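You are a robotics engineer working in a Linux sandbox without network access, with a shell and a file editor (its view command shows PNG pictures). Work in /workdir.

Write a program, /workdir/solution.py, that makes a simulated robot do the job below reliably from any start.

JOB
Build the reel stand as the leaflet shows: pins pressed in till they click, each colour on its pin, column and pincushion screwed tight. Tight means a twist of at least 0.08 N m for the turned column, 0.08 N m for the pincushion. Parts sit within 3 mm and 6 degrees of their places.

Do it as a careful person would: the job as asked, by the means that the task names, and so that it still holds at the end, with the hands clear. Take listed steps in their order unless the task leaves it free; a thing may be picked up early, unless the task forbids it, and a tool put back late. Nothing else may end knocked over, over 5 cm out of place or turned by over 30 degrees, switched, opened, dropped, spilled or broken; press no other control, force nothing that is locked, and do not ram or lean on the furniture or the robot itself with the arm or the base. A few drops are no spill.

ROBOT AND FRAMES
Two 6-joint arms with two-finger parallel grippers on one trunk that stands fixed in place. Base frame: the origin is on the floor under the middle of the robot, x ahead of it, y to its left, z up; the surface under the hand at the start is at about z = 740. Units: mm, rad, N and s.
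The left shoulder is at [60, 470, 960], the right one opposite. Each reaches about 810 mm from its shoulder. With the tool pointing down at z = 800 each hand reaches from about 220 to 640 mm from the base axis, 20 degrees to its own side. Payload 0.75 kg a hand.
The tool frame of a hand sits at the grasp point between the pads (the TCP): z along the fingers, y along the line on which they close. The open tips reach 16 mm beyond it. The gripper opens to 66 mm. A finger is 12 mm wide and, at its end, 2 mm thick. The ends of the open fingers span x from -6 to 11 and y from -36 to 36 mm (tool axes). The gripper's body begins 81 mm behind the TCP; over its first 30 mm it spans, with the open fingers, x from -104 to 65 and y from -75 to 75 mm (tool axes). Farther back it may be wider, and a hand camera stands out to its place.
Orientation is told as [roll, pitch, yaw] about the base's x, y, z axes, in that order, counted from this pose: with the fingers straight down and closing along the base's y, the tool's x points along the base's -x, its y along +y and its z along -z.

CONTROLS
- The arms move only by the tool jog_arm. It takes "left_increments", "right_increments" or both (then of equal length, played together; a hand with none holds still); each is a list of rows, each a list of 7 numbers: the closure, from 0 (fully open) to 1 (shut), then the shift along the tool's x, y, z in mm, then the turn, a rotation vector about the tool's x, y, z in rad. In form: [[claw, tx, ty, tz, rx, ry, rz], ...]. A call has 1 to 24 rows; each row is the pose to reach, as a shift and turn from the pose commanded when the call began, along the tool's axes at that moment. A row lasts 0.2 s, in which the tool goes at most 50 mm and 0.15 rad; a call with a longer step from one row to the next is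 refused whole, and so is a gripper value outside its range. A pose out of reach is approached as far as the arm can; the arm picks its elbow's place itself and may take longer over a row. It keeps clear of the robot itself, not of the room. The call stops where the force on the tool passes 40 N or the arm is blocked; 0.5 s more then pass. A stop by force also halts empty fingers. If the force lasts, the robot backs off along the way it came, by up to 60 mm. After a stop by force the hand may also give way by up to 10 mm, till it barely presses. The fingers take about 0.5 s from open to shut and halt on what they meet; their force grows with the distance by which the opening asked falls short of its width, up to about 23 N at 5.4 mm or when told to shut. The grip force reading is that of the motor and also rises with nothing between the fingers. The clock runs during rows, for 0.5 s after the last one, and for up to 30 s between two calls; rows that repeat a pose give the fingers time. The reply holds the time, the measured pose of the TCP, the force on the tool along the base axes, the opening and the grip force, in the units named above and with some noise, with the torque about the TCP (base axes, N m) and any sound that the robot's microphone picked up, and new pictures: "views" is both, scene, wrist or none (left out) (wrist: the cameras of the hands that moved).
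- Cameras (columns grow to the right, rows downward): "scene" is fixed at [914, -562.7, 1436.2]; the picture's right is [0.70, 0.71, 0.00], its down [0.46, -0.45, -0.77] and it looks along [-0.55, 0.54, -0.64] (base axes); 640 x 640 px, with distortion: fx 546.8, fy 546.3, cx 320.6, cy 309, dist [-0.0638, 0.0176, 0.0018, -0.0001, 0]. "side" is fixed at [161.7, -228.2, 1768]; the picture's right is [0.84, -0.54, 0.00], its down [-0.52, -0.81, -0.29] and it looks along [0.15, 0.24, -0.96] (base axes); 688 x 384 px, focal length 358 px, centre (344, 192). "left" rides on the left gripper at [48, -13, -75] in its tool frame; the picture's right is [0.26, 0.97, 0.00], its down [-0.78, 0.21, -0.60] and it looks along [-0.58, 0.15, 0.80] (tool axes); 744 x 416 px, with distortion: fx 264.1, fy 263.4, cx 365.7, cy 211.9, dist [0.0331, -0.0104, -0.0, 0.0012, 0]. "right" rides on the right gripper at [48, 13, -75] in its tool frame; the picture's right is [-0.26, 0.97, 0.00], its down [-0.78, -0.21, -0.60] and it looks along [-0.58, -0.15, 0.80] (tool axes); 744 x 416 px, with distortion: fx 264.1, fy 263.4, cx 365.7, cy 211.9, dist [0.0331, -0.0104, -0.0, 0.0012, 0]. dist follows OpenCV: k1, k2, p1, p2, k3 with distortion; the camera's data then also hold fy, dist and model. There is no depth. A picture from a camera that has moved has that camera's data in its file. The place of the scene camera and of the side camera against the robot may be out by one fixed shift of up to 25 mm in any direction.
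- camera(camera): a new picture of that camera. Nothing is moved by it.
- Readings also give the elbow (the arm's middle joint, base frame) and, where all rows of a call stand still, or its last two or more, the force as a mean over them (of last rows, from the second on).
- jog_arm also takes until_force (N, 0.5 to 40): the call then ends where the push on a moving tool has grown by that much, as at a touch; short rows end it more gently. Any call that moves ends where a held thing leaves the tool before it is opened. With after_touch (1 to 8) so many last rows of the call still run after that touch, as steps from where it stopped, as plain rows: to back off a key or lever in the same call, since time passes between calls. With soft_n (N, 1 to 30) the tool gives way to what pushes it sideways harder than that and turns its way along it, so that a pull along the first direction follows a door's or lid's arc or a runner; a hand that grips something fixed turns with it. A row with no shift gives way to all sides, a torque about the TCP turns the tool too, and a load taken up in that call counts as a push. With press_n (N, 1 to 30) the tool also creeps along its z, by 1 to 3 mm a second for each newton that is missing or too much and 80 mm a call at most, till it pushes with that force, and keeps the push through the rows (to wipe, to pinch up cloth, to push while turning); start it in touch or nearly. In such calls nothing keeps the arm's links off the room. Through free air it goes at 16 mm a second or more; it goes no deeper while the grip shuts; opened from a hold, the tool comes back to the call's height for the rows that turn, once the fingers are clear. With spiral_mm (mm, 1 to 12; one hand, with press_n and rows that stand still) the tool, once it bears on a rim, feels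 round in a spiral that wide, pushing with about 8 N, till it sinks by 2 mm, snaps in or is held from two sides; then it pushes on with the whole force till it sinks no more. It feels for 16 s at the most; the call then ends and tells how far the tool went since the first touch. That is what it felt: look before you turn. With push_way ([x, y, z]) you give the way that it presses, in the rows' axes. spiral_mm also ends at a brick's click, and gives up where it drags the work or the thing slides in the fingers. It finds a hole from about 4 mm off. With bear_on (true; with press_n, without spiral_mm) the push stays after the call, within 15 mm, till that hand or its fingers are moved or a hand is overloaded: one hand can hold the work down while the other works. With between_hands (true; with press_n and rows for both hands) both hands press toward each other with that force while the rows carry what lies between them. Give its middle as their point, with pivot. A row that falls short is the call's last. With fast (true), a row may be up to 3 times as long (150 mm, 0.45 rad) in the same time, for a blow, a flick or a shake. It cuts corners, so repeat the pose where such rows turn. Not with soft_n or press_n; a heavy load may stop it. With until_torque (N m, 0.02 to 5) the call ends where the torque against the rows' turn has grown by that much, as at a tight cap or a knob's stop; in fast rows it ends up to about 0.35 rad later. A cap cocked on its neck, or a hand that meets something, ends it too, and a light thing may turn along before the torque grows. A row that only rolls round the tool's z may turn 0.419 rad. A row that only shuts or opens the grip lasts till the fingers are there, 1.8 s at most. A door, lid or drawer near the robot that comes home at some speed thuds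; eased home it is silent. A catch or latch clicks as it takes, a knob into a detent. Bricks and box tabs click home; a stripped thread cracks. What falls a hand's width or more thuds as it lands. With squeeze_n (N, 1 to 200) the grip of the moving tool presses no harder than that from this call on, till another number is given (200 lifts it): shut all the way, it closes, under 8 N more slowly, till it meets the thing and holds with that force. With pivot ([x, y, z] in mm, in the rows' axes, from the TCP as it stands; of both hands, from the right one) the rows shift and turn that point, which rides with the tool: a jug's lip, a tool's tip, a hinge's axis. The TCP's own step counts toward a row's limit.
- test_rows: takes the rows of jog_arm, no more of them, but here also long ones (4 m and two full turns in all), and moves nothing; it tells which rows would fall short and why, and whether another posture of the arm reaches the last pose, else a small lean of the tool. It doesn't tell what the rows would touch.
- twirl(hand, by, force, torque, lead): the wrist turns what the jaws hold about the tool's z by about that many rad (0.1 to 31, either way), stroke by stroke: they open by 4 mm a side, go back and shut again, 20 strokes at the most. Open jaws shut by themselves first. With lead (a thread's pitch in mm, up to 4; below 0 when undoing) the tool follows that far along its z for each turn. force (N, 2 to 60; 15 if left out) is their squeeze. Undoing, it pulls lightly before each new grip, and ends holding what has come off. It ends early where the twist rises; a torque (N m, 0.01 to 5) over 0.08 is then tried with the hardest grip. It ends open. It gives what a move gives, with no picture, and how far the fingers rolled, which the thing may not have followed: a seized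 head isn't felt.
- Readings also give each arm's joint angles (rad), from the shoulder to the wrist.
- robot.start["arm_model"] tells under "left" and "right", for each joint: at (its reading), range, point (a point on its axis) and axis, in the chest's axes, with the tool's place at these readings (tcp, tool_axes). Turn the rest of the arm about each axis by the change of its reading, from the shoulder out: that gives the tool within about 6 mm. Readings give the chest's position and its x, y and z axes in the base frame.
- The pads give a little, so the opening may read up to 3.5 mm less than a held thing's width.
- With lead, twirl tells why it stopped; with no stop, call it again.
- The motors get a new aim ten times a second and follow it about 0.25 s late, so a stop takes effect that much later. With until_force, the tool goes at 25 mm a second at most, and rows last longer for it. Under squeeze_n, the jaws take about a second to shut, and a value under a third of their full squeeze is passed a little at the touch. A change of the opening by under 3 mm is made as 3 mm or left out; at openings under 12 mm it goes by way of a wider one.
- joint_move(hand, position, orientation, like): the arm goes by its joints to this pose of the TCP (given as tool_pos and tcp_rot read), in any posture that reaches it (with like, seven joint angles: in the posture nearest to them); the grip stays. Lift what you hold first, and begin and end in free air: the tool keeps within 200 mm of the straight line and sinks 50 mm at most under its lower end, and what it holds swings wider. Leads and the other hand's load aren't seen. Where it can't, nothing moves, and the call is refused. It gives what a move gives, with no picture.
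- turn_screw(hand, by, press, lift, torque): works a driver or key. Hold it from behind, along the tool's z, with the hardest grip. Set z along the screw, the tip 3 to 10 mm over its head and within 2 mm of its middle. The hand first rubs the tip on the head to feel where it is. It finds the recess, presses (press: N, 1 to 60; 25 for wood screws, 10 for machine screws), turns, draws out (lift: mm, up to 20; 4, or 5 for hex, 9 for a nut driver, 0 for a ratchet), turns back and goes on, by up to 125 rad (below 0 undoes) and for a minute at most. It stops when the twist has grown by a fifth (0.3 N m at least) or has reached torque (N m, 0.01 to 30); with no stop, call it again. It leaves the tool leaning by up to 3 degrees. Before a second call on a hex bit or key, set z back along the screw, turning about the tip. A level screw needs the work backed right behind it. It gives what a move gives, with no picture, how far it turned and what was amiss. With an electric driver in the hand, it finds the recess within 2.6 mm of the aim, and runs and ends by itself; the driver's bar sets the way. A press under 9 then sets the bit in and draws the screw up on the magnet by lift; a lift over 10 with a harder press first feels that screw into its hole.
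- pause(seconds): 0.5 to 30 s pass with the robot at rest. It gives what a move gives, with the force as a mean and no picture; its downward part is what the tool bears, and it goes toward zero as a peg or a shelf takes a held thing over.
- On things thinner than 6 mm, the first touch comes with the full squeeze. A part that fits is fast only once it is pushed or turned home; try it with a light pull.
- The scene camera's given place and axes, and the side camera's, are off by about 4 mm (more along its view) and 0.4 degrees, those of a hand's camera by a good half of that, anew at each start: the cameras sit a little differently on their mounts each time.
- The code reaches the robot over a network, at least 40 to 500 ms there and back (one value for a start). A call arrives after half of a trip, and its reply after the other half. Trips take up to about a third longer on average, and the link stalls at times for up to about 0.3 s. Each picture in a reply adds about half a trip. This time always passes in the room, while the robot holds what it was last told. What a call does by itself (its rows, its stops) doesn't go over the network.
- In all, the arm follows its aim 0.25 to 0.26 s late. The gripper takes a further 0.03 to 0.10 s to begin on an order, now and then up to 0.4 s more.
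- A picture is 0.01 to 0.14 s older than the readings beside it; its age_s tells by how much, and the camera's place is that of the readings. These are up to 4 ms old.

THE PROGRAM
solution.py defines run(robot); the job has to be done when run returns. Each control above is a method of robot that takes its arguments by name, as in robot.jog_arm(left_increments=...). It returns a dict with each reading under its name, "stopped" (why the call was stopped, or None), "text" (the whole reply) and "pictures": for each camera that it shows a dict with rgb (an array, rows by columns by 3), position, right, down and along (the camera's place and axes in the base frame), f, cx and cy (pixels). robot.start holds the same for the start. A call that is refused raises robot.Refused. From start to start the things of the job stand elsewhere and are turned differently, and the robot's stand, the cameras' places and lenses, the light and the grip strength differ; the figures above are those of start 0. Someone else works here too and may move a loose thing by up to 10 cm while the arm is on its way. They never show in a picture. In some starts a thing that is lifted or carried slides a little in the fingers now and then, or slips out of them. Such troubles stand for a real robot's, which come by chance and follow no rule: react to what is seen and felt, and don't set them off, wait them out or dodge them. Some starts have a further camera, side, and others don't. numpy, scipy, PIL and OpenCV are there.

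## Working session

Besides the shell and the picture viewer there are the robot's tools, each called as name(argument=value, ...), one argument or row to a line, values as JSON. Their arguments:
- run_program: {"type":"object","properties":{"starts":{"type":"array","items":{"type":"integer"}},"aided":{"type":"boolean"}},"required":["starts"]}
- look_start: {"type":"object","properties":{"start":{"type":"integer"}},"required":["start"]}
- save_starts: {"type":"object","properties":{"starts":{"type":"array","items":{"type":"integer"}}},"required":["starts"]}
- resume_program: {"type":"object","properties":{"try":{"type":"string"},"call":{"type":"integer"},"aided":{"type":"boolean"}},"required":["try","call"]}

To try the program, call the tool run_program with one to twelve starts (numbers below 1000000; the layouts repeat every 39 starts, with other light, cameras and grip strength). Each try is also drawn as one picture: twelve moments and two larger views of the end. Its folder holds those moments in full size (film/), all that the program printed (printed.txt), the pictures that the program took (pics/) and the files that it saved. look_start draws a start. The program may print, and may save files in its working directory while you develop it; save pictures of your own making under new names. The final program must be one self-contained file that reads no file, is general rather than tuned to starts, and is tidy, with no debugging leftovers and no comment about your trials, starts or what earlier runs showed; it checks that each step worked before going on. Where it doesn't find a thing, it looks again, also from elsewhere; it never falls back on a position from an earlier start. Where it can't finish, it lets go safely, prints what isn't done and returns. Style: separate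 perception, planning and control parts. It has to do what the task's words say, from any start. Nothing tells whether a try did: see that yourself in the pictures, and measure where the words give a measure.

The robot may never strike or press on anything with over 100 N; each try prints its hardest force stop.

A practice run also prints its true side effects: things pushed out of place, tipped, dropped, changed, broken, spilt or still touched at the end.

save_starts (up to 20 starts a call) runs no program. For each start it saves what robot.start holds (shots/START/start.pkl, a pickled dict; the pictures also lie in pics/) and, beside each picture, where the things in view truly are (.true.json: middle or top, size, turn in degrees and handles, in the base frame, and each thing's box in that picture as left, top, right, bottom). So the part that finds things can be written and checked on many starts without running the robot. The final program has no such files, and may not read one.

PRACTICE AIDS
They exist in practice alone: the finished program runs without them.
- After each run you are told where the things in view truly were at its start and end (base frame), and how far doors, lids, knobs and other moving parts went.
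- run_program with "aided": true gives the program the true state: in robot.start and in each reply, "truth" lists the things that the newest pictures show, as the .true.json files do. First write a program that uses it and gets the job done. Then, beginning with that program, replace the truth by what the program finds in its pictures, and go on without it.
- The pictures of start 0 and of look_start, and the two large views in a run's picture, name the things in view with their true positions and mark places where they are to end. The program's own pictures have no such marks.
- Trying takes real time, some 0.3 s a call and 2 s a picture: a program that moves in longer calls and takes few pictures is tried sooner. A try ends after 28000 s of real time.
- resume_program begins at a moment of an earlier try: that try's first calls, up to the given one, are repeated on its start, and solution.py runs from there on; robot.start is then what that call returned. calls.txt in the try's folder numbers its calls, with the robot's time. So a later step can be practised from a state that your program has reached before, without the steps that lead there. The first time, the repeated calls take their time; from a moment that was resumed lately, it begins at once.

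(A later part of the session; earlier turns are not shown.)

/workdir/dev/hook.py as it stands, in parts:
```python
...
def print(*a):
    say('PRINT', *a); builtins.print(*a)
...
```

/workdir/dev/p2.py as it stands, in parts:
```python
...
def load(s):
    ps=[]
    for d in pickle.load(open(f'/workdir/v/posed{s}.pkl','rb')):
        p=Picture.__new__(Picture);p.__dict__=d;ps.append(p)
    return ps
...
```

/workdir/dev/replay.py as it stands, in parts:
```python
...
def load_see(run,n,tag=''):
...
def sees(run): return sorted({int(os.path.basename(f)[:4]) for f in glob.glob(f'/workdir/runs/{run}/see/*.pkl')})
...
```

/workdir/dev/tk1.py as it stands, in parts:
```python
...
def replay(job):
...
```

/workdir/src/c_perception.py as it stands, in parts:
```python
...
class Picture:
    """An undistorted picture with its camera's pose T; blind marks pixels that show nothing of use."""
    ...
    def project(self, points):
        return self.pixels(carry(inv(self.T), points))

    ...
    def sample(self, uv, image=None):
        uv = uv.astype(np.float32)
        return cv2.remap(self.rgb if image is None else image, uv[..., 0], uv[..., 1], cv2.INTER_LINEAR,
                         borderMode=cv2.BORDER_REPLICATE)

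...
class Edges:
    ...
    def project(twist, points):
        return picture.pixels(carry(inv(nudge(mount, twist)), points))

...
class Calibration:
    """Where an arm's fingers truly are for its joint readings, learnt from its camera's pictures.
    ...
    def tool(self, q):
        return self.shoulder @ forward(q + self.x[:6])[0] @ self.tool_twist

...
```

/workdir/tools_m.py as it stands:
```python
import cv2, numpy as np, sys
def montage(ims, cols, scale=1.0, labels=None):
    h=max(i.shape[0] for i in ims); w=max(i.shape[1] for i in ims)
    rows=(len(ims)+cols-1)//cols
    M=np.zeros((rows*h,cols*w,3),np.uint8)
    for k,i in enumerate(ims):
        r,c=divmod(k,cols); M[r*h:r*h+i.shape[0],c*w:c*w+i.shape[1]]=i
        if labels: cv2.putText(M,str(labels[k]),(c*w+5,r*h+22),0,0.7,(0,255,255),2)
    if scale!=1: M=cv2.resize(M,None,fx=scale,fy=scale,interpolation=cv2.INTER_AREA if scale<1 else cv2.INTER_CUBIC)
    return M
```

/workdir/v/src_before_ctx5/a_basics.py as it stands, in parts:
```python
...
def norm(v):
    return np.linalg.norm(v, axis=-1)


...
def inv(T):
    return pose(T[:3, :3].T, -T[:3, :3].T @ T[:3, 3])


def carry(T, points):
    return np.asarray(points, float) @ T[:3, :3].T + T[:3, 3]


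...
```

```bash
cd /workdir && cat dev/hook.py dev/x5.py dev/tk1.py dev/replay.py dev/brief.sh dev/show.sh dev/tr.py dev/edit.py; ls runs
```

```text
# ---- development hook
import pickle, os, sys, time, traceback, copy, builtins
np.set_printoptions(precision=2, suppress=True, linewidth=200)
_LOG = open('dev.log', 'w')
def say(*a):
    builtins.print(*a, file=_LOG, flush=True)
def print(*a):
    say('PRINT', *a); builtins.print(*a)
class Proxy:
    def __init__(s, robot, n=0):
        s.r, s.start, s.Refused, s.n, s.things, s.origin = robot, robot.start, robot.Refused, n, [], None
        s.out = open('calls.pkl', 'wb'); s.note(robot.start); s.first = list(s.things)
    def note(s, r):
        s.last = r
        if r.get('truth'):
            t = r['truth']; s.things = t['things'] if isinstance(t, dict) else t
            s.watch()
            for t in s.things:
                if 'board' in t['name']: s.origin = np.array([t['centre'][0] + 45, t['centre'][1], 746])
    def watch(s):
        pass
    def __getattr__(s, name):
        def call(**k):
            if s.last['time'] > globals().get('TIME_CAP', 3000) or os.path.exists('/workdir/STOP'): raise TimeoutError('cap')
            r = getattr(s.r, name)(**k); s.n += 1; s.note(r)
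            pickle.dump((s.n, name, k, {a: b for a, b in r.items() if a != 'pictures'}), s.out); s.out.flush()
            if r.get('stopped') or r.get('heard'): say(f'#{s.n} {name} !!!', r.get('stopped'), r.get('heard'))
            return r
        return call
    def __reduce__(s): return (type(None), ())
PROXY = None
def START(): return int(os.getcwd().split('start')[-1].split('_')[0])
def true_name(part): return 'reel pin' if part.name.startswith('pin ') else ('large reel' if part.radius > 15 else 'small reel') if 'reel' in part.name else part.name
def true_of(part, things=None):
    ts = [t for t in things or PROXY.things if true_name(part) in t['name']]
    if not ts or PROXY.origin is None: return None
    t = min(ts, key=lambda t: norm(t['centre'] - PROXY.origin - (part.middle if part.T is not None else 0)))
    return t['centre'] - PROXY.origin, t['tilt'], t['yaw']
def versus(part):
    t = true_of(part)
    if t is None or part.T is None: return ''
    return f'err{(part.middle - t[0]).round(1)} tilt {np.degrees(np.arccos(np.clip(part.T[2, 2], -1, 1))):.0f}/{t[1]} yaw {np.degrees(np.arctan2(part.T[1, 0], part.T[0, 0])):.0f}/{t[2]:.0f}'
def overlay(picture, bodies):
    im = cv2.resize(np.clip(picture.rgb * 1.25, 0, 255).astype(np.uint8)[..., ::-1], None, fx=2, fy=2, interpolation=cv2.INTER_CUBIC)
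    for u, v in Edges(picture, bodies).uv: cv2.circle(im, (int((2 * u + .5) * 16), int((2 * v + .5) * 16)), 14, (0, 255, 0), -1, cv2.LINE_AA, 4)
    return im
def snap(scene): return {b.name: (b.T, b.cov) for b in [scene.base, scene.easel] + scene.parts}
_see = Scene.see
def see(self, arm, free=None, ignored=None):
    os.makedirs('see', exist_ok=True); t0 = time.process_time(); tag = f'see/{PROXY.n:04d}'
    while os.path.exists(tag + '.pkl'): tag += 'b'
    pickle.dump(dict(poses=snap(self), cal=arm.calibration.__dict__, q=arm.q, opening=arm.opening, name=arm.name, load=arm.load and arm.load.name,
                     in_hand=arm.in_hand, free={p.name: c for p, c in (free or {}).items()}, fitted={p.name: (h.name, l) for p, (h, l) in self.fitted.items()},
                     shot={a: b for a, b in arm.reply['pictures'][arm.name].items() if a != 'rgb'}), open(tag + '.pkl', 'wb'))
    tool, held, before = arm.tool, arm.in_hand, {p: p.T for p in free or {}}
    picture, r = _see(self, arm, free, ignored)
    o = f'#{PROXY.n} see {arm.name[0]} q{r.quality:.2f} n{sum(r.counts.values()):.0f} tool{twist_between(tool, arm.tool)[:3].round(1)} base{self.base.T[:2, 3].round(1)}'
    for p in free or {}:
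        d = twist_between(held, arm.in_hand) if p is arm.load else twist_between(before[p], p.T)
        o += f' | {p.name} q{r.qualities[p]:.2f} n{r.counts[p]:.0f} d{d[:3].round(1)} {np.degrees(d[3:]).round(1)} z{p.T[2, 3]:.1f} {versus(p)}'
    if arm.load and arm.load not in (free or {}): o += f' | held {versus(arm.load)}'
    say(o)
    return picture, r
Scene.see = see
def others(): return ' '.join(f"{t['name'][-6:]}:{t['yaw']:.0f}" for t in PROXY.things if t['name'][-4:] in ('tier', 'foot', 'lumn', 'hion'))
_follow = Arm.follow
_MOVES = open('moves.pkl', 'wb')
def follow(self, path, look=False, **k):
    q0, trim = self.q, self.trim.copy()
    _follow(self, path, look, **k)
    who = sys._getframe(1)
    while who.f_code.co_name in ('glide', 'lower'): who = who.f_back
    who = who.f_code.co_name
    pickle.dump(dict(n=PROXY.n, name=self.name, q0=q0, path=np.array(path), aim=self.aim, q=self.q, trim=trim, kind=who, load=self.load and self.load.name), _MOVES); _MOVES.flush()
    more = f' twist{self.twist:.2f} {others()}' if who in ('stroke',) else ''
    say(f'#{PROXY.n} t{self.reply["time"]:.0f} {who} {self.name[0]} err{(self.tool - self.calibration.tool(path[-1]))[:3, 3].round(1)} F{np.round(self.reply[self.name + "_contact_force"]).astype(int)} open{self.opening}' + more)
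Arm.follow = follow
def traced(cls, name, tell):
    old = getattr(cls, name)
    def new(self, *a, **k):
        t0 = time.process_time(); r = old(self, *a, **k); say(f'>> {name}', tell(self, r, *a), f'{time.process_time() - t0:.1f}s'); return r
    setattr(cls, name, new)
traced(Handler, 'sink', lambda b, r, arm, place: f'{arm.load.name} miss{r} entry {place.entry:.1f}')
traced(Handler, 'line_up', lambda b, r, arm, place, off: f'miss{b.miss(arm, place.T)} offset{off[:2]}')
traced(Handler, 'plan', lambda b, r, part, goal: f'{part.name} cost {r.cost:.1f} ' + (f'{r.arm.name} pitch {np.degrees(np.arcsin(-r.pick[2, 0])):.0f} to {r.place.T[:3, 3]}' if r.arm else ''))
traced(Handler, 'plan_put', lambda b, r, arm, place: f'cost {r.cost:.1f} pitch {np.degrees(np.arcsin(-r.tool[2, 0])):.0f} arc {np.degrees(r.arc):.0f}')
traced(Handler, 'find', lambda b, r, part: f'{part.name} {part.T is not None and part.middle} {versus(part)}')
_search, _settle = search, settle
def search(part, *a, **k):
    r = _search(part, *a, **k); say('search', part.name, f'{r[0]:.2f}'); return r
def settle(part, *a, **k):
    r = _settle(part, *a, **k)
    if sys._getframe(1).f_code.co_name == 'pick': say('settle', part.name, f'{r[0]:.2f}')
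    return r
_support = support
def support(picture, part, others):
    r = _support(picture, part, others)
    if sys._getframe(1).f_code.co_name == 'sight': say('support', part.name, r and round(r, 2))
    return r
_survey = Handler.survey
def survey(b):
    _survey(b)
    if not os.path.exists('survey.pkl'):
        pickle.dump([{**p.__dict__, 'rgb': np.clip(p.rgb + .5, 0, 255).astype(np.uint8)} for p in b.pictures], open('survey.pkl', 'wb'))
Handler.survey = survey
def checkpoint(b, tag):
    os.makedirs('state', exist_ok=True); objs, ids = [], {}
    def enc(o):
        if isinstance(o, (Body, Lathe, Hull, Place, Arm, Calibration, Scene, Handler)):
            if id(o) not in ids:
                ids[id(o)] = len(objs); objs.append(None)
                objs[ids[id(o)]] = type(o).__name__, {k: enc(v) for k, v in o.__dict__.items() if k not in ('robot', 'reply', 'pictures', 'overview')}
            return ('@obj', ids[id(o)])
        if isinstance(o, dict): return ('@dict', [(enc(k), enc(v)) for k, v in o.items()])
        if isinstance(o, list): return [enc(v) for v in o]
        if isinstance(o, set): return ('@set', [enc(v) for v in o])
        if type(o) is tuple: return ('@tuple', [enc(v) for v in o])
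        return o
    enc(b); pickle.dump((PROXY.n, objs), open(f'state/{tag}.pkl', 'wb')); say(f'CHECKPOINT {tag} call {PROXY.n}')
def restore(path, robot=None):
    n, objs = pickle.load(open(path, 'rb')); made = [globals()[c].__new__(globals()[c]) for c, _ in objs]
    def dec(o):
        if type(o) is tuple: return made[o[1]] if o[0] == '@obj' else {dec(k): dec(v) for k, v in o[1]} if o[0] == '@dict' else {dec(v) for v in o[1]} if o[0] == '@set' else tuple(dec(v) for v in o[1])
        return [dec(v) for v in o] if isinstance(o, list) else o
    for m, (_, d) in zip(made, objs): m.__dict__.update({k: dec(v) for k, v in d.items()})
    b = made[0]; b.robot, b.pictures = PROXY, []
    if PROXY:
        PROXY.n = n
        for a in b.arms: a.robot, a.reply = PROXY, PROXY.start
    return b
_attempt = Builder.attempt
def attempt(b, name, *a):
    try: checkpoint(b, name.replace(' ', '_'))
    except Exception: say(traceback.format_exc())
    say(f'========== {name} t{PROXY.last["time"]:.0f} cpu{time.process_time():.0f}'); return _attempt(b, name, *a)
Builder.attempt = attempt
_recover = Handler.recover
def recover(b):
    say(traceback.format_exc()); return _recover(b)
Handler.recover = recover
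_run = globals().get('run')
def run(robot):
    global PROXY
    PROXY = Proxy(robot)
    try: (globals().get('experiment') or _run)(PROXY)
    except Exception: say(traceback.format_exc()); builtins.print(traceback.format_exc()[-400:])
    say('END cpu', time.process_time(), 't', PROXY.last['time'])
TRIES_AT_A_STEP, TIME_CAP = 3, 1200
def seed(b):
    for part in (b.scene.column, b.scene.thimble, b.scene.tier):
        t = true_of(part, PROXY.first)
        if t and (part.T is None or norm(part.middle - t[0]) > 10):
            say('SEEDED', part.name, t)
            if t[1] < 5: part.T = shift(*t[0] - UP * part.height / 2) @ spin(np.radians(t[2] + 90))
            else:
                picture = max(b.pictures, key=lambda p: p.shows(p.project(t[0])) * p.f / norm(t[0] - p.eye))
                part.T = settle(part, picture, b.scene.known(part), t[0] * (1, 1, 0))[1]; say(versus(part))
def experiment(robot):
    b = Builder(robot); b.begin(); seed(b)
    steps = list(b.steps())
    for step in steps[:9] if START() // 39 % 2 == 0 else steps[4:5] + steps[9:]:
        try: b.attempt(*step)
        except Trouble as t:
            print('GIVEN UP', t)
            if step[0] in ('column', 'upper tier') or b.busy.load: break
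    checkpoint(b, 'end')
    b.travel(b.busy, b.parked(b.busy), look=False)
exec(open('/workdir/dev/carries.py').read().split("if __name__")[0])
def replay(job):
    run,idx=job; cs,calls,O=carries(run); c=cs[idx]; name=c[0][2]['load']; in_hand=None; rows=[]; touched=False; lastn=None
    log=open(f'/workdir/runs/{run}/dev.log').read()
    sinks=[int(m) for m in re.findall(r'#(\d+) t[^\n]*\n>> sink',log)]
    for n,tag,d in c[:7]:
        sc,a,_=load_see(run,n,tag); part=a.load
        for p,h in list(sc.holders.items()):
            if p.T is None: del sc.holders[p]
        info=''
        if in_hand is None and not part.slim:
            part.T=a.tool@a.in_hand; a.load=None; tool=a.tool
            flat=unit(tool[:3,1]*(1,1,0)); axes=np.c_[np.cross(flat,UP),flat,UP]
            pic,r=sc.see(a,{part:spread((.6,.4,.15),(.01,.008,.01),axes)}); in_hand=inv(pic.fingers.T)@part.T; info=f'q{r.qualities[part]:.2f}'
        else:
            if in_hand is None: in_hand=a.in_hand
            a.in_hand=in_hand; pic,r=sc.see(a); sw=lastn is not None and any(lastn<=s<n for s in sinks)
            before=part.T; q,best=track_load(pic,sc.known()+[pic.fingers],part,pic.fingers.T,sw)
            tw=twist_between(inv(pic.fingers.T)@before,inv(pic.fingers.T)@best[2]); dm=carry(best[2],UP*part.grip_height)-carry(before,UP*part.grip_height)
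            info=f"{'sw ' if sw else ''}q{q:.2f}>{best[0]:.2f} dz{dm[2]:.1f} a{np.degrees(tw[4]):.1f}"
            in_hand=inv(pic.fingers.T)@part.T
        lastn=n
        ts=[t for t in things(calls.get(n,{})) if key_of(name) in t['name']]
        if ts:
            t=min(ts,key=lambda t:norm(t['centre']-O-part.middle)); e=part.middle-(t['centre']-O); tilt=np.degrees(np.arccos(min(1,abs(part.T[2,2]))))
            old=carry(pic.fingers.T@d['in_hand'],UP*part.height/2)-(t['centre']-O)
            rows.append((n,e,tilt,min(t['tilt'],180-t['tilt']),info,old))
    return run,name,rows
if __name__=='__main__':
    from multiprocessing import Pool
    jobs=[]
    for run in sorted(glob.glob('runs/01[567]_*')):
        run=os.path.basename(run); jobs+=[(run,i) for i,c in enumerate(carries(run)[0]) if any(w in c[0][2]['load'] for w in sys.argv[1].split(','))]
    with Pool(2) as P: res=P.map(replay,jobs,1)
    pickle.dump(res,open('v/tk1.pkl','wb'))
    for run,name,rows in res:
        print(run[2:].replace('_start','/'),name[:7],' | '.join(f"{n} {e.round().astype(int)} {tl:.0f}/{tt} {i}" for n,e,tl,tt,i,o in rows[:6]).replace('  ',' ').replace('[ ','[').replace('0.','.'))
exec(open('/workdir/dev/common.py').read())
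class Mock(Arm):
    def __init__(s): pass
CALLS={}
def calls_of(run):
    if run not in CALLS: CALLS[run]={c[0]:c[3] for c in stream(f'/workdir/runs/{run}/calls.pkl')}
    return CALLS[run]
PICS={}
def load_see(run,n,tag=''):
    calls=calls_of(run); run=f'/workdir/runs/{run}'
    d=pickle.load(open(f'{run}/see/{n:04d}{tag}.pkl','rb')); sc=Scene()
    by={x.name:x for x in [sc.base,sc.easel]+sc.parts}
    for k,(T,cov) in d['poses'].items(): by[k].T,by[k].cov=T,cov
    sc.holders={by[k]:by[h[0] if isinstance(h,tuple) else h] for k,h in d.get('fitted',{}).items()}; sc.by=by
    a=Mock(); a.calibration=Calibration.__new__(Calibration); a.calibration.__dict__=d['cal']
    a.q,a.opening,a.name,a.in_hand,a.load=d['q'],d['opening'],d['name'],d['in_hand'],by.get(d['load'])
    a.claw=d.get('claw',1 if a.load else .5)
    if n in calls: a.q=readq(calls[n],a.name); a.truth=calls[n].get('truth')
    if run not in PICS: PICS[run]=[(f,json.load(open(f))['position']) for f in sorted(glob.glob(f'{run}/pics/*.json')) if not f.endswith('true.json')]
    fs=[f for f,p in PICS[run] if f.endswith(a.name+'.json') and np.allclose(p,d['shot']['position'],atol=.06)]
    f=fs[0].replace('.json','.png')
    a.reply=dict(pictures={a.name:dict(d['shot'],rgb=cv2.imread(f)[...,::-1].copy())})
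    return sc,a,{by[k]:c for k,c in d['free'].items()}
def sees(run): return sorted({int(os.path.basename(f)[:4]) for f in glob.glob(f'/workdir/runs/{run}/see/*.pkl')})
def overlay(picture,bodies,z=2,box=None,gain=1.3,dots=True,**k):
    im=cv2.resize(np.clip(picture.rgb*gain,0,255).astype(np.uint8)[...,::-1],None,fx=z,fy=z,interpolation=cv2.INTER_CUBIC)
    if dots:
        for u,v in Edges(picture,bodies,**k).uv: cv2.circle(im,(int((z*u+(z-1)/2)*16),int((z*v+(z-1)/2)*16)),14,(0,255,0),-1,cv2.LINE_AA,4)
    return im if box is None else im[max(box[1],0)*z:box[3]*z,max(box[0],0)*z:box[2]*z]
def rendered(picture,bodies,z,box,gain=1.3):
    uv=picture.grid(1/z,box[:2],box[2:]); return np.clip(picture.render(bodies,uv)[2][...,::-1]*gain,0,255).astype(np.uint8)
#!/bin/bash
# brief.sh RUN...: the main events
for r in "$@"; do echo "## $r"; grep -E "^=====|^PRINT|>> sink|>> plan_put|!!!|SEEDED|^END|^settle|Error" /workdir/runs/$r/dev.log | sed -E 's/ [0-9.]+s$//; s/ entry.*//; s/>> //' | tr '\n' ';' | sed 's/;=====*/\n=/g'; echo; done
#!/bin/bash
# show.sh RUN 'from' 'to' : log between two patterns
awk "/$2/{on=1} on{print} on&&/$3/&&!/$2/{exit}" /workdir/runs/$1/dev.log | grep -vE "^  |^Traceback|^$|^CHECK|^support|<run_path>|^>> find pin" | sed -E 's/ [0-9.]+s$//; s/ +/ /g; s/\[ /[/g; s/ \]/]/g; s/-0\.([] ])/0\1/g; s/0\.([] ])/0\1/g' | cut -c1-200
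exec(open('/workdir/dev/common.py').read())
run=sys.argv[1]; names=sys.argv[2].split(','); a,b=int(sys.argv[3]),int(sys.argv[4])
last=None
for n,name,k,r in stream(f'/workdir/runs/{run}/calls.pkl'):
    if a<=n<=b:
        t=r.get('truth'); o=''
        if t:
            t=t['things'] if isinstance(t,dict) else t
            o=' | '.join(f"{x['name'][-8:]} {np.array(x['centre'])} t{x['tilt']} y{x['yaw']}" for x in t if any(m in x['name'] for m in names))
        print(n,name,f"t{r['time']:.0f}",'tq',r['left_ft_torque'][2],r['right_ft_torque'][2],o,r.get('heard') or '')
class F:
    def __init__(s,n): s.p='/workdir/src/'+n if '/' not in n else n; s.s=open(s.p).read()
    def rep(s,a,b):
        assert s.s.count(a)==1,(s.s.count(a),a); s.s=s.s.replace(a,b); open(s.p,'w').write(s.s); return s
    def between(s,a,b,new):
        i=s.s.index(a); j=s.s.index(b,i+1) if b else len(s.s); s.s=s.s[:i]+new+s.s[j:]; open(s.p,'w').write(s.s); return s
003_start3
004_start0
005_start0
006_start1
006_start13
006_start4
006_start8
007_start12
007_start22
007_start29
007_start3
007_start38
007_start5
008_start1
008_start4
009_start1
009_start4
010_start0
010_start12
011_start12
012_start12
013_start12
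013_start129
013_start51
013_start90
014_start12
014_start51
014_start90
015_start0
015_start4
015_start51
015_start64
016_start21
016_start39
016_start4
016_start47
016_start59
016_start64
016_start8
017_start2
017_start23
017_start42
017_start47
017_start51
017_start56
017_start59
017_start65
```

View /workdir/start0/pics/000_scene.png

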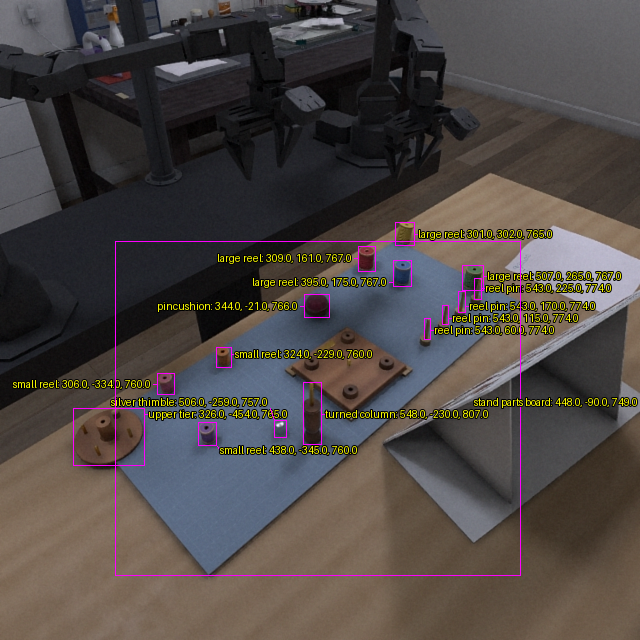

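```bash
cd /workdir && ls v | head -50; ls runs/017_start56 | head; dev/brief.sh 017_start2 017_start23 017_start42 017_start47 017_start51 017_start56 017_start59 017_start65 | cut -c1-700
```

```text
a.png
a0.png
a1.png
a2.png
b.png
b_models_refined.py
ba2.pkl
mon.txt
posed1.pkl
posed12.pkl
posed13.pkl
posed22.pkl
posed29.pkl
posed3.pkl
posed38.pkl
posed4.pkl
posed5.pkl
posed8.pkl
q1.txt
q2.txt
q3a.txt
q3b.txt
r1.txt
src_before_ctx3
src_before_ctx4
src_before_ctx5
tk1.pkl
calls.pkl
calls.txt
dev.log
film
film.png
moves.pkl
pics
printed.txt
see
solution.py
## 017_start2
SEEDED thimble (array([-184.,  -58.,   11.]), 0, 88.0)
= pin for the blue reel t40 cpu22;plan_put cost 0.2 pitch 18 arc 0;sink pin 1 miss[1.24 0.06 9.31];sink pin 1 miss[0.84 0.23 1.68];PRINT pin for the blue reel: pin 1 did not click;#60 jog_arm !!! None snap
= pin for the green reel t168 cpu26;plan_put cost 0.6 pitch 33 arc 0;sink pin 2 miss[0.74 0.59 1.37];#88 jog_arm !!! None snap
= pin for the yellow reel t236 cpu31;plan_put cost 0.5 pitch 28 arc 0;sink pin 3 miss[ 0.25 -0.1  -0.29];plan_put cost 0.6 pitch 32 arc 0;sink pin 3 miss[ 1.57  0.87 10.08];sink pin 3 miss[0.6  0.66 9.24];sink pin 3 miss[0.89 0.01 9.05];sink pin 3 miss[ 1.84  0.76 10.19];sink pin 3 miss[ 0.61 -0.18  9.05];sink pin 3 miss[0.54 0.61 9.75];sink pin 3 miss[1.77 0.14 9.78];sink pin 3 miss[ 1.48  0.2  10.06];PRINT pin for the yellow reel: the pin 3 does not go in;plan_put cost 0.7 pitch 35 arc 0;plan_put cost 0.7 pitch 35 arc 0;sink pin 3 miss[1.16 0.22 8.71];sink pin 3 miss[0.93 1.98 9.87];sink pin 3 miss[2.04 1.62 9.5 ];sink pin 3 miss[0.2  0.62 1.2 ];#220 jog_arm !!! None snap
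= pin for the red reel t551 cpu43;plan_put cost inf pitch 43 arc 0;PRINT pin for the red reel: the pin 4 cannot be put there as it is held;plan_put cost 1.2 pitch 43 arc 0;plan_put cost 1.2 pitch 43 arc 0;sink pin 4 miss[-0.1  -0.34  0.18];plan_put cost inf pitch 44 arc 0;PRINT pin for the red reel: the pin 4 cannot be put there as it is held;plan_put cost 1.5 pitch 44 arc 0;plan_put cost 1.5 pitch 44 arc 0;sink pin 4 miss[ 0.14 -0.03  0.62];plan_put cost inf pitch 44 arc 0;PRINT pin for the red reel: the pin 4 cannot be put there as it is held;plan_put cost 1.2 pitch 44 arc 0;plan_put cost 1.2 pitch 44 arc 0;sink pin 4 miss[-0.69 -0.58  0.15];PRINT GIVEN UP pin for the red reel did not work
= column t707 cpu49;settle column 0.64;plan_put cost 0.8 pitch 5 arc 240;sink column miss[-0.01 -1.   13.13];sink column miss[ 1.13 -0.44 13.23];sink column miss[-0.02  0.6  13.24];sink column miss[-0.7  -0.65 13.31];sink column miss[-0.14  1.6  13.57];sink column miss[-1.81  0.35 13.35];sink column miss[ 1.03 -0.15 13.67];sink column miss[ 1.58 -1.11  5.21]
= green reel t1026 cpu57;settle green reel 0.81;plan_put cost 0.5 pitch 30 arc 0;#413 jog_arm !!! None pop;sink green reel miss[ 0.51 -1.08  1.45]
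= blue reel t1090 cpu61;settle blue reel 0.73;plan_put cost 0.0 pitch 5 arc 0;sink blue reel miss[0.35 0.51 2.65];settle blue reel 0.72;plan_put cost 0.1 pitch 10 arc 0;#449 jog_arm !!! None pop;#452 jog_arm !!! None snap;PRINT blue reel: the blue reel cannot be brought over its place;plan_put cost 0.2 pitch 15 arc 0;plan_put cost 0.2 pitch 15 arc 0;sink blue reel miss[-1.05  0.08  2.8 ];settle blue reel 0.73;    if s.last['time'] > globals().get('TIME_CAP', 3000) or os.path.exists('/workdir/STOP'): raise TimeoutError('cap');TimeoutError: cap;END cpu 67.810115046 t 1200.7;
## 017_start23
SEEDED thimble (array([ -66., -158.,   11.]), 0, 180.0)
= pin for the blue reel t37 cpu23;plan_put cost 0.1 pitch 14 arc 0;sink pin 2 miss[-0.    0.24  1.82];plan_put cost 0.3 pitch 15 arc 0;sink pin 2 miss[ 1.27 -0.22  2.06];#56 jog_arm !!! None snap
= pin for the green reel t175 cpu30;plan_put cost 0.6 pitch 28 arc 0;sink pin 1 miss[ 0.75 -0.26  0.96];#81 jog_arm !!! None snap
= pin for the yellow reel t237 cpu34;plan_put cost 0.7 pitch 30 arc 0;sink pin 3 miss[-0.36 -0.25  0.5 ];#112 jog_arm !!! None snap
= pin for the red reel t313 cpu38;plan_put cost 0.1 pitch 14 arc 0;sink pin 4 miss[-0.15 -0.34  9.8 ];sink pin 4 miss[0.45 0.49 1.6 ];#146 jog_arm !!! None snap
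= column t399 cpu41;settle column 0.62;plan_put cost 1.9 pitch 19 arc 105;sink column miss[ 0.42 -0.49  4.7 ]
= green reel t652 cpu49;settle green reel 0.80;plan_put cost 0.5 pitch 29 arc 0;#238 jog_arm !!! None pop;#239 jog_arm !!! None snap;#242 jog_arm !!! None pop;sink green reel miss[0.72 0.54 0.64]
= blue reel t708 cpu51;settle blue reel 0.74;plan_put cost 0.0 pitch 5 arc 0;sink blue reel miss[-0.69  0.39 -0.26];settle blue reel 0.76;plan_put cost 0.3 pitch 15 arc 0;#276 jog_arm !!! None pop;sink blue reel miss[ 0.01 -0.3   0.4 ]
= red reel t796 cpu56;settle red reel 0.80;plan_put cost 0.2 pitch 15 arc 0;sink red reel miss[0.7  0.13 0.64]
= yellow reel t854 cpu59;settle yellow reel 0.64;plan_put cost 0.6 pitch 33 arc 0;#315 jog_arm !!! None pop;sink yellow reel miss[0.32 0.46 0.95];END cpu 60.866095589 t 911.7;
## 017_start42
SEEDED thimble (array([-178.,  110.,   11.]), 0, -19.0)
= column t36 cpu20;settle column 0.55;plan_put cost 1.2 pitch 0 arc 240;sink column miss[-0.04 -1.69 13.09];sink column miss[-0.88  0.12 13.36];sink column miss[ 0.38  0.79 14.67];sink column miss[-0.35 -0.46  4.11]
= upper tier t286 cpu25;settle upper tier 0.55;PRINT upper tier: the upper tier lies otherwise than it seemed;settle upper tier 0.55;PRINT upper tier: the upper tier lies otherwise than it seemed;settle upper tier 0.55;PRINT upper tier: the upper tier lies otherwise than it seemed;PRINT GIVEN UP upper tier did not work out;END cpu 31.069075008 t 320.7;
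## 017_start47
SEEDED thimble (array([   6., -181.,   11.]), 0, 20.0)
= column t41 cpu20;settle column 0.71;plan_put cost 2.3 pitch 30 arc 90;sink column miss[-0.36 -0.62  3.88]
= upper tier t339 cpu28;settle upper tier 0.71;#105 jog_arm !!! stopped in row 7 (right hand): the held thing left the tool; the commanded pose is now the measured one None;PRINT upper tier: the right arm was stopped: stopped in row 7 (right hand): the held thing left the tool; the commanded pose is now the measured one;settle upper tier 0.72;plan_put cost 0.5 pitch 26 arc 0;sink upper tier miss[-0.57 -0.2   0.28]
= orange reel t435 cpu34;settle orange reel 0.58;plan_put cost 2.2 pitch 69 arc 0;sink orange reel miss[-0.92 -0.03  0.16]
= pink reel t488 cpu36;settle pink reel 0.77;plan_put cost 0.6 pitch 35 arc 0;sink pink reel miss[-0.15  0.5  -0.16]
= purple reel t538 cpu39;settle purple reel 0.76;plan_put cost 0.2 pitch 14 arc 0;sink purple reel miss[-0.09 -0.16  0.38]
= thimble t585 cpu41;settle thimble 0.39;plan_put cost 1.2 pitch 33 arc 0;sink thimble miss[ 1.57  0.71 15.66];sink thimble miss[-0.16 -0.08 14.37];sink thimble miss[ 0.94 -0.58 14.68];sink thimble miss[-0.86 -0.33 15.79];sink thimble miss[-0.31  1.86 16.71];sink thimble miss[ 0.23 -1.66 14.35];sink thimble miss[-1.97  0.23 16.2 ];sink thimble miss[ 1.26  1.6  16.03];PRINT thimble: the thimble does not go in;plan_put cost inf pitch 41 arc 0;plan_put cost 1.1 pitch 41 arc 0;plan_put cost 1.1 pitch 41 arc 0;sink thimble miss[-0.53  0.05  1.49];settle thimble 0.43;plan_put cost 0.9 pitch 27 arc 0;sink thimble miss[0.34 0.2  2.41]
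= pincushion t776 cpu50;settle pincushion 0.44;plan_put cost 2.2 pitch 30 arc 90;sink pincushion miss[ 0.09 -0.77  9.42];sink pincushion miss[-0.81  1.01  4.83];END cpu 57.78829631 t 1090.4;
## 017_start51
SEEDED column (array([  55., -140.,   61.]), 0, -90.0);SEEDED thimble (array([-174.,  157.,   11.]), 0, -88.0)
= column t39 cpu23;settle column 0.70;plan_put cost 1.4 pitch 10 arc 135;sink column miss[-1.07 -1.48 12.44];sink column miss[ 1.65  0.53 13.99];sink column miss[ 0.04 -0.3   4.19]
= upper tier t316 cpu30;settle upper tier 0.50;PRINT upper tier: the upper tier lies otherwise than it seemed;settle upper tier 0.55;PRINT upper tier: the upper tier lies otherwise than it seemed;settle upper tier 0.53;PRINT upper tier: the upper tier lies otherwise than it seemed;PRINT GIVEN UP upper tier did not work out;END cpu 35.197167361 t 349.4;
## 017_start56
SEEDED thimble (array([ 130., -158.,    3.]), 90, -90.0)
= column t37 cpu20;settle column 0.70;plan_put cost 0.8 pitch 6 arc 240;PRINT column: the column cannot be brought over its place;plan_put cost 0.0 pitch 8 arc 0;plan_put cost 0.0 pitch 8 arc 0;sink column miss[ 0.44 -0.45  3.  ];settle column 0.71;plan_put cost 0.8 pitch 5 arc 240;sink column miss[-0.67 -0.1  13.34];sink column miss[ 0.26 -0.72 13.38];sink column miss[ 1.94  1.83 13.45];sink column miss[ 0.78  0.47 13.69];sink column miss[-0.75  0.78 13.34];sink column miss[-1.06 -2.3  13.52];sink column miss[ 0.62 -1.17 13.36];sink column miss[ 0.46  1.52 13.3 ];PRINT column: the column does not go in;plan_put cost 0.0 pitch 4 arc 0;plan_put cost 0.0 pitch 4 arc 0;sink column miss[ 0.2  -0
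= upper tier t512 cpu36;settle upper tier 0.74;plan_put cost 0.0 pitch 5 arc 0;sink upper tier miss[-0.39 -0.26  0.37]
= orange reel t568 cpu39;settle orange reel 0.84;plan_put cost 0.1 pitch -1 arc 0;sink orange reel miss[ 0.44 -0.62 -0.61]
= pink reel t607 cpu42;settle pink reel 0.74;plan_put cost 0.0 pitch 5 arc 0;sink pink reel miss[ 0.21  0.74 -0.51]
= purple reel t648 cpu44;settle purple reel 0.78;plan_put cost 0.0 pitch 5 arc 0;sink purple reel miss[ 1.45 -1.45 -0.03]
= thimble t688 cpu46;settle thimble 0.58;PRINT thimble: the thimble lies otherwise than it seemed;settle thimble 0.42;PRINT thimble: the thimble lies otherwise than it seemed;settle thimble 0.47;PRINT thimble: the thimble lies otherwise than it seemed;PRINT GIVEN UP thimble did not work out
= pincushion t741 cpu67;settle pincushion 0.53;plan_put cost 0.8 pitch 2 arc 240;sink pincushion miss[-1.07  1.09  3.73];#341 jog_arm !!! stopped in row 14 (right hand): the held thing left the tool; the commanded pose is now the measured one None;PRINT pincushion: the right arm was stopped: stopped in row 14 (right hand): the held thing left the tool; the commanded pose is now the measured one;#348 jog_arm !!! stopped in row 22 (right hand): the held thing left the tool; the commanded pose is now the measured one None;PRINT pincushion: the right arm was stopped: stopped in row 22 (right hand): the held thing left the tool; the commanded pose is now the measured one;#355 jog_arm !!! stopped 
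## 017_start59
SEEDED thimble (array([  8., 141.,  11.]), 0, -43.0)
= column t38 cpu20;settle column 0.62;plan_put cost 0.8 pitch 5 arc 240;sink column miss[ 0.16 -0.48  4.48]
= upper tier t366 cpu27;settle upper tier 0.55;PRINT upper tier: the upper tier lies otherwise than it seemed;settle upper tier 0.61;PRINT upper tier: the upper tier lies otherwise than it seemed;settle upper tier 0.56;PRINT upper tier: the upper tier lies otherwise than it seemed;PRINT GIVEN UP upper tier did not work out;END cpu 33.162524799 t 409.8;
## 017_start65
SEEDED thimble (array([-195.,  -59.,   11.]), 0, -172.0)
= column t34 cpu20;settle column 0.71;plan_put cost 1.8 pitch 25 arc 105;sink column miss[-0.14 -1.05  3.79]
= upper tier t278 cpu27;settle upper tier 0.57;plan_put cost 0.2 pitch 20 arc 0;sink upper tier miss[-0.73 -0.39  0.05]
= orange reel t323 cpu29;settle orange reel 0.80;plan_put cost 1.7 pitch 20 arc 0;sink orange reel miss[ 0.23 -1.01 -1.09]
= pink reel t365 cpu32;settle pink reel 0.54;plan_put cost 2.2 pitch 68 arc 0;sink pink reel miss[ 2.23  0.35 -0.01]
= purple reel t412 cpu35;settle purple reel 0.77;plan_put cost 0.1 pitch 10 arc 0;sink purple reel miss[ 0.17 -0.72  0.73]
= thimble t453 cpu38;settle thimble 0.34;plan_put cost 0.9 pitch 29 arc 0;sink thimble miss[-0.02  0.14 13.37];sink thimble miss[ 1.47 -0.07 13.51];sink thimble miss[-0.98 -0.47  2.73]
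= pincushion t510 cpu41;settle pincushion 0.39;plan_put cost 2.0 pitch 30 arc 105;sink pincushion miss[-0.96  0.14  4.93];END cpu 47.880538438 t 760.9;
```

```bash
cd /workdir && ls shots/0 shots/0/pics; cat dev/common.py; cat dev/lf.py
```

```text
shots/0:
pics
start.pkl

shots/0/pics:
000_left.json
000_left.png
000_left.true.json
000_right.json
000_right.png
000_right.true.json
000_scene.json
000_scene.png
000_scene.true.json
000_side.json
000_side.png
000_side.true.json
import os
os.environ['OMP_NUM_THREADS']=os.environ['OPENBLAS_NUM_THREADS']='1'
import sys,pickle,glob,json,time
sys.path.insert(0,'/workdir')
from tools_m import montage
for _f in sorted(glob.glob('/workdir/src/[a-z]_*.py')): exec(compile(open(_f).read(),_f,'exec'))
np.set_printoptions(precision=1,suppress=True,linewidth=170)
def truth(s):
    th={}
    for f in glob.glob(f'/workdir/shots/{s%39}/pics/*.true.json'):
        for t in json.load(open(f))['things']: th[(t['name'],tuple(t['centre']))]=t
    return list(th.values())
def centre(s):
    b=[t for t in truth(s) if 'board' in t['name']][0]['centre'];return np.array([b[0]+45,b[1],746])
RUNS=[('006_start1',1),('006_start4',4),('006_start8',8),('006_start13',13),('007_start3',3),('007_start5',5),('007_start12',12),('007_start22',22),('007_start29',29),('007_start38',38)]
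def stream(path):
    out=[]
    with open(path,'rb') as f:
        while True:
            try: out.append(pickle.load(f))
            except EOFError: return out
def readq(r,h):
    side=1 if h=='right' else -1
    return inverse(pose(Rotation.from_euler('xyz',r[h+'_tcp_rot']).as_matrix()@DOWN,np.array(r[h+'_tool_pos'])-(60,-470*side,960)))
import sys,pickle
sys.path.insert(0,'/workdir')
from tools_m import montage
exec(open('/workdir/dev/p1.py').read().split("if __name__")[0])
def one(a):
    s,x0,y0,x1,y1=a
    st=pickle.load(open(f'/workdir/shots/{s}/start.pkl','rb'))
    P=Picture(st['pictures']['scene'])
    B,q=find_board(P,[make_board(),make_base()])
    d=unit(np.array([x1-x0,y1-y0,0.]))
    U,Z=np.meshgrid(np.arange(-40,320,.8),np.arange(300,-20,-.8))
    im=np.clip(P.sample(P.project(np.array([x0,y0,-6])+U[...,None]*d+Z[...,None]*UP))*1.1,0,255).astype(np.uint8)[...,::-1].copy()
    for x in range(0,301,50): im[::6,int((x+40)/.8)]=(0,0,255);im[int((300-x)/.8),::6]=(0,0,255)
    return im
f=lambda s,u,v,u2,v2:(s,260-1.6*(v-113*(s//5)),300-1.6*(u-375*(s%5)),260-1.6*(v2-113*(s//5)),300-1.6*(u2-375*(s%5)))
ims=[one(a) for a in [f(5,326,188,333,114),f(0,233,76,248,1),f(24,1766,531,1775,453),f(36,710,870,726,792)]]
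cv2.imwrite('/workdir/v/a.png',montage(ims,4,1))
```

```bash
cd /workdir && cat > dev/lf2.py <<'E'
exec(open('/workdir/dev/replay.py').read())
ims=[]
for run in ['017_start2','017_start23','017_start42','017_start47','017_start51','017_start56']:
    best=None
    for n in sees(run)[:60]:
        try: d=pickle.load(open(f'runs/{run}/see/{n:04d}.pkl','rb'))
        except Exception: continue
        E=pickle.load(open(f'runs/{run}/see/{sees(run)[20]:04d}.pkl','rb'))['poses']['easel'][0]
        c=Calibration.__new__(Calibration); c.__dict__=d['cal']; T=c.tool(d['q'])@c.mount
        loc=carry(inv(T),carry(E,(76,0,126)))
        s=loc[2]/norm(loc)
        if best is None or s>best[0]: best=(s,n,T,E)
    sc,a,_=load_see(run,best[1]); P=Picture(a.reply['pictures'][a.name]); P.T=best[2]
    Y,S=np.meshgrid(np.arange(212,-212,-.8),np.arange(1,0,-1/380))
    pts=carry(best[3],np.stack([152*S,Y,-6+264*S],-1))
    ims.append(np.clip(P.sample(P.project(pts))*1.1,0,255).astype(np.uint8)[...,::-1].copy()); print(run,best[:2])
cv2.imwrite('v/a.png',montage(ims,3,1))
E
python dev/lf2.py
```

```text
017_start2 (np.float64(0.9376186847217395), 82)
017_start23 (np.float64(0.8636107429123562), 58)
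017_start42 (np.float64(0.7079784441294513), 12)
017_start47 (np.float64(0.946405209260641), 32)
017_start51 (np.float64(0.8176176353759897), 17)
017_start56 (np.float64(0.692037174347069), 35)
```

View /workdir/v/a.png

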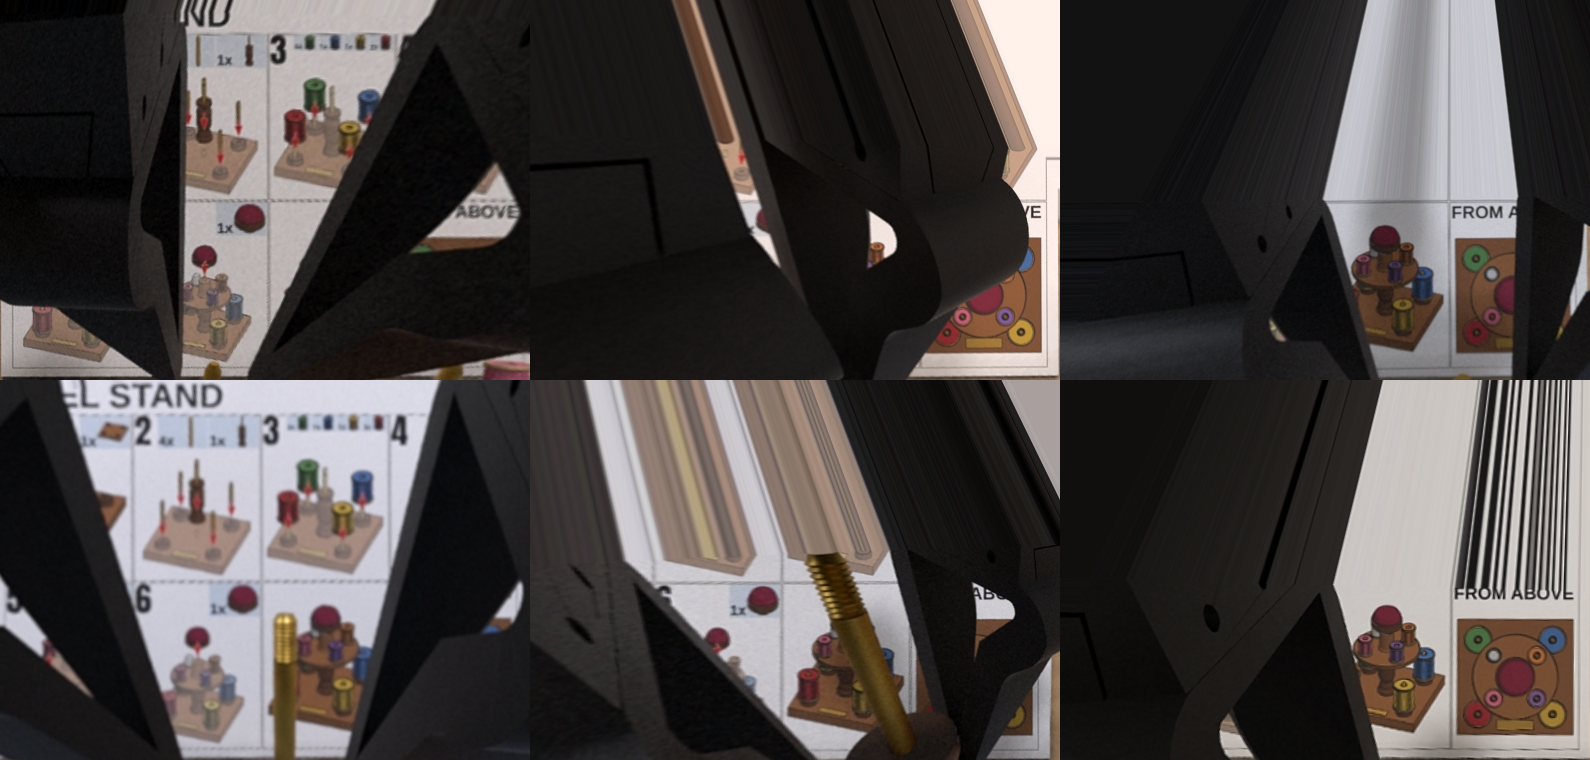

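```bash
cd /workdir && grep -l spiral dev/*.py runs/*/solution.py v/src_before*/* 2>/dev/null; grep -n "spiral" dev/*.py | head; grep -h -o '"spiral[^,]*\|spiral_mm=[0-9.]*' runs/*/calls.txt | sort | uniq -c; ls *.md *.txt 2>/dev/null; dev/show.sh 017_start2 '= pin for the yellow' '= pin for the red' | sed -n 20,75p
```

```text
dev/x1.py
runs/013_start12/solution.py
runs/013_start129/solution.py
runs/013_start51/solution.py
runs/013_start90/solution.py
dev/x1.py:40:            builtin(press_n=20, spiral_mm=3); tell('spiral'); arm.aim = arm.aim_for(arm.q) 
#99 see l q0.89 n389 tool[-0.5 -0.1 -0.1] base[0.2 -0.9] | pin 3 q0.90 n29 d[0.2 0 0.3] [0 0 0] z24.3 err[0.2 0.1 -0.2] tilt 1/2 yaw -45/-135
#100 t269 l err[0.4 2.3 0] F[-4 3 1] open4.4
#100 see l q0.90 n371 tool[0 -0.5 -0.1] base[0.3 -1.3] | pin 3 q0.90 n30 d[0 0 0] [0 0 0] z15.0 err[-0.6 -0.2 -0.5] tilt 0/2 yaw -45/-135
#101 t272 l err[-0.3 1.7 -2.] F[-6 5 1] open4.4
#102 t274 l err[-0.6 -0.8 2.1] F[-1 1 1] open4.4
#103 t276 l err[-2.2 0.1 -3.1] F[-5 6 0] open4.4
#104 t278 l err[0.6 -1. 0.9] F[-1 1 1] open4.4
>> line_up miss[0.62 -1.32 16.04] offset[0 0]
#105 t280 l err[0.3 0.1 -0.9] F[-4 4 2] open4.4
#106 t282 l err[0.4 -0.1 -0.3] F[-4 3 2] open4.4
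#107 t284 l err[0.8 -0.6 0.2] F[2 -2 0] open4.4
#108 t286 l err[1. -0.6 2.4] F[2 0 2] open4.4
#109 t288 l err[0.2 -0.1 0.5] F[-4 3 2] open4.4
#110 t289 l err[0.6 -0.5 3.4] F[-6 6 5] open4.4
>> sink pin 3 miss[0.25 -0.1 -0.29] entry 12.1
#112 t293 l err[1.8 -4. 2.4] F[5 -6 -1] open19.5
>> plan pin 3 cost 3.5 right pitch 35 to [-44.79 -46.18 16.23]
#113 t300 l err[-0.1 -0.2 1.2] F[3 0 1] open19.5
#114 t305 r err[-1.3 -2.4 -1.8] F[-5 -5 1] open19.9
#114 see r q0.97 n190 tool[-0.5 0.3 0.5] base[0.3 -1.3]
#115 t308 r err[-2.3 -2.1 -1.9] F[-6 -5 1] open19.9
#115 see r q0.92 n172 tool[-0.3 0 -0.2] base[0.3 -1.3]
#116 t311 r err[-0.6 -1.4 -1.] F[-5 -6 1] open19.9
#116 see r q0.93 n185 tool[0.1 0 0] base[0.3 -1.3]
#117 t313 r err[0 1.6 0] F[-5 -6 2] open19.9
#117 see r q0.91 n181 tool[0 -0.1 0] base[0.3 -1.3]
#118 see r q0.93 n203 tool[0 0 0] base[0.3 -1.3]
#119 t318 r err[0.1 1.1 0.3] F[2 3 -3] open4.6
#120 t320 r err[0.4 0.5 2.2] F[3 3 -3] open4.6
#120 see r q0.98 n244 tool[0.4 -0.4 0.3] base[0.3 -1.3] | pin 3 q0.96 n54 d[-1.1 -0.3 0.6] [0.6 -2.7 -0.4] z53.7 err[-0.3 -0.9 0.2] tilt 3/1 yaw -45/-135
>> plan_put cost 0.6 pitch 32 arc 0
#122 t329 r err[-0.5 0.2 2.4] F[-1 1 1] open4.6
#122 see r q0.69 n461 tool[-0.7 -0.5 -1.1] base[0.4 -0.1] | pin 3 q0.96 n31 d[0.2 -0.1 0.4] [0.2 0 -0.1] z41.9 err[0 -0.5 0.4] tilt 1/3 yaw -15/-107
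#123 t331 r err[-0.5 -1.1 0] F[-3 0 1] open4.6
#123 see r q0.66 n438 tool[-0.4 0.1 0] base[0.3 -0.1] | pin 3 q0.96 n31 d[0 0 0] [0 0 0] z28.1 err[-0.5 -1.1 0.6] tilt 0/3 yaw -15/-108
#124 t334 r err[-1.5 -0.5 -0.9] F[-2 -1 0] open4.6
#125 t336 r err[-0.5 0.5 -1.8] F[-4 -1 2] open4.6
#126 t338 r err[1.1 0.8 1.7] F[-3 0 2] open4.6
#127 t340 r err[0.8 0.8 2.] F[-2 0 1] open4.6
>> line_up miss[0.99 0.88 13.87] offset[0 0]
#128 t342 r err[1.3 0.7 1.2] F[-1 -1 2] open4.6
#129 t344 r err[1.7 1. 4.2] F[-3 -1 8] open4.6
>> sink pin 3 miss[1.57 0.87 10.08] entry 8.9
#130 t346 r err[-1.7 -0.1 -1.5] F[0 0 -3] open4.6
#130 see r q0.71 n460 tool[0.3 -0.1 0.1] base[0.2 0] | pin 3 q0.93 n31 d[0.2 0 -0.1] [0 0.5 0] z39.8 err[-0.1 -1.2 0.3] tilt 1/2 yaw -14/-107
#131 t349 r err[-0.9 -1.3 -0.5] F[-3 -1 2] open4.6
#131 see r q0.65 n441 tool[-0.2 0 -0.2] base[0.3 0] | pin 3 q0.84 n31 d[0 0 0] [0 0 0] z27.3 err[0.1 -1.3 0.8] tilt 0/2 yaw -14/-107
#132 t351 r err[1.3 -0.3 -1.6] F[-2 -1 2] open4.6
#133 t354 r err[0.5 0.1 0.8] F[-2 -1 2] open4.6
#134 t356 r err[-0.3 0.9 -0.1] F[-4 -1 1] open4.6
>> line_up miss[-0.37 0.98 11.85] offset[0 0]
#135 t358 r err[0.6 0.5 0.5] F[-1 -1 3] open4.6
#136 t359 r err[0.9 0.3 3.3] F[-3 -3 7] open4.6
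>> sink pin 3 miss[0.6 0.66 9.24] entry 8.9
#137 t362 r err[-0.2 -0.3 -0.9] F[1 0 -3] open4.6
#137 see r q0.71 n461 tool[0.1 -0.1 0.1] base[0.4 0] | pin 3 q0.93 n31 d[0.1 0 -0.1] [-0.1 0.3 0.1] z40.3 err[0.2 -0.4 0.8] tilt 0/2 yaw -14/-107
```

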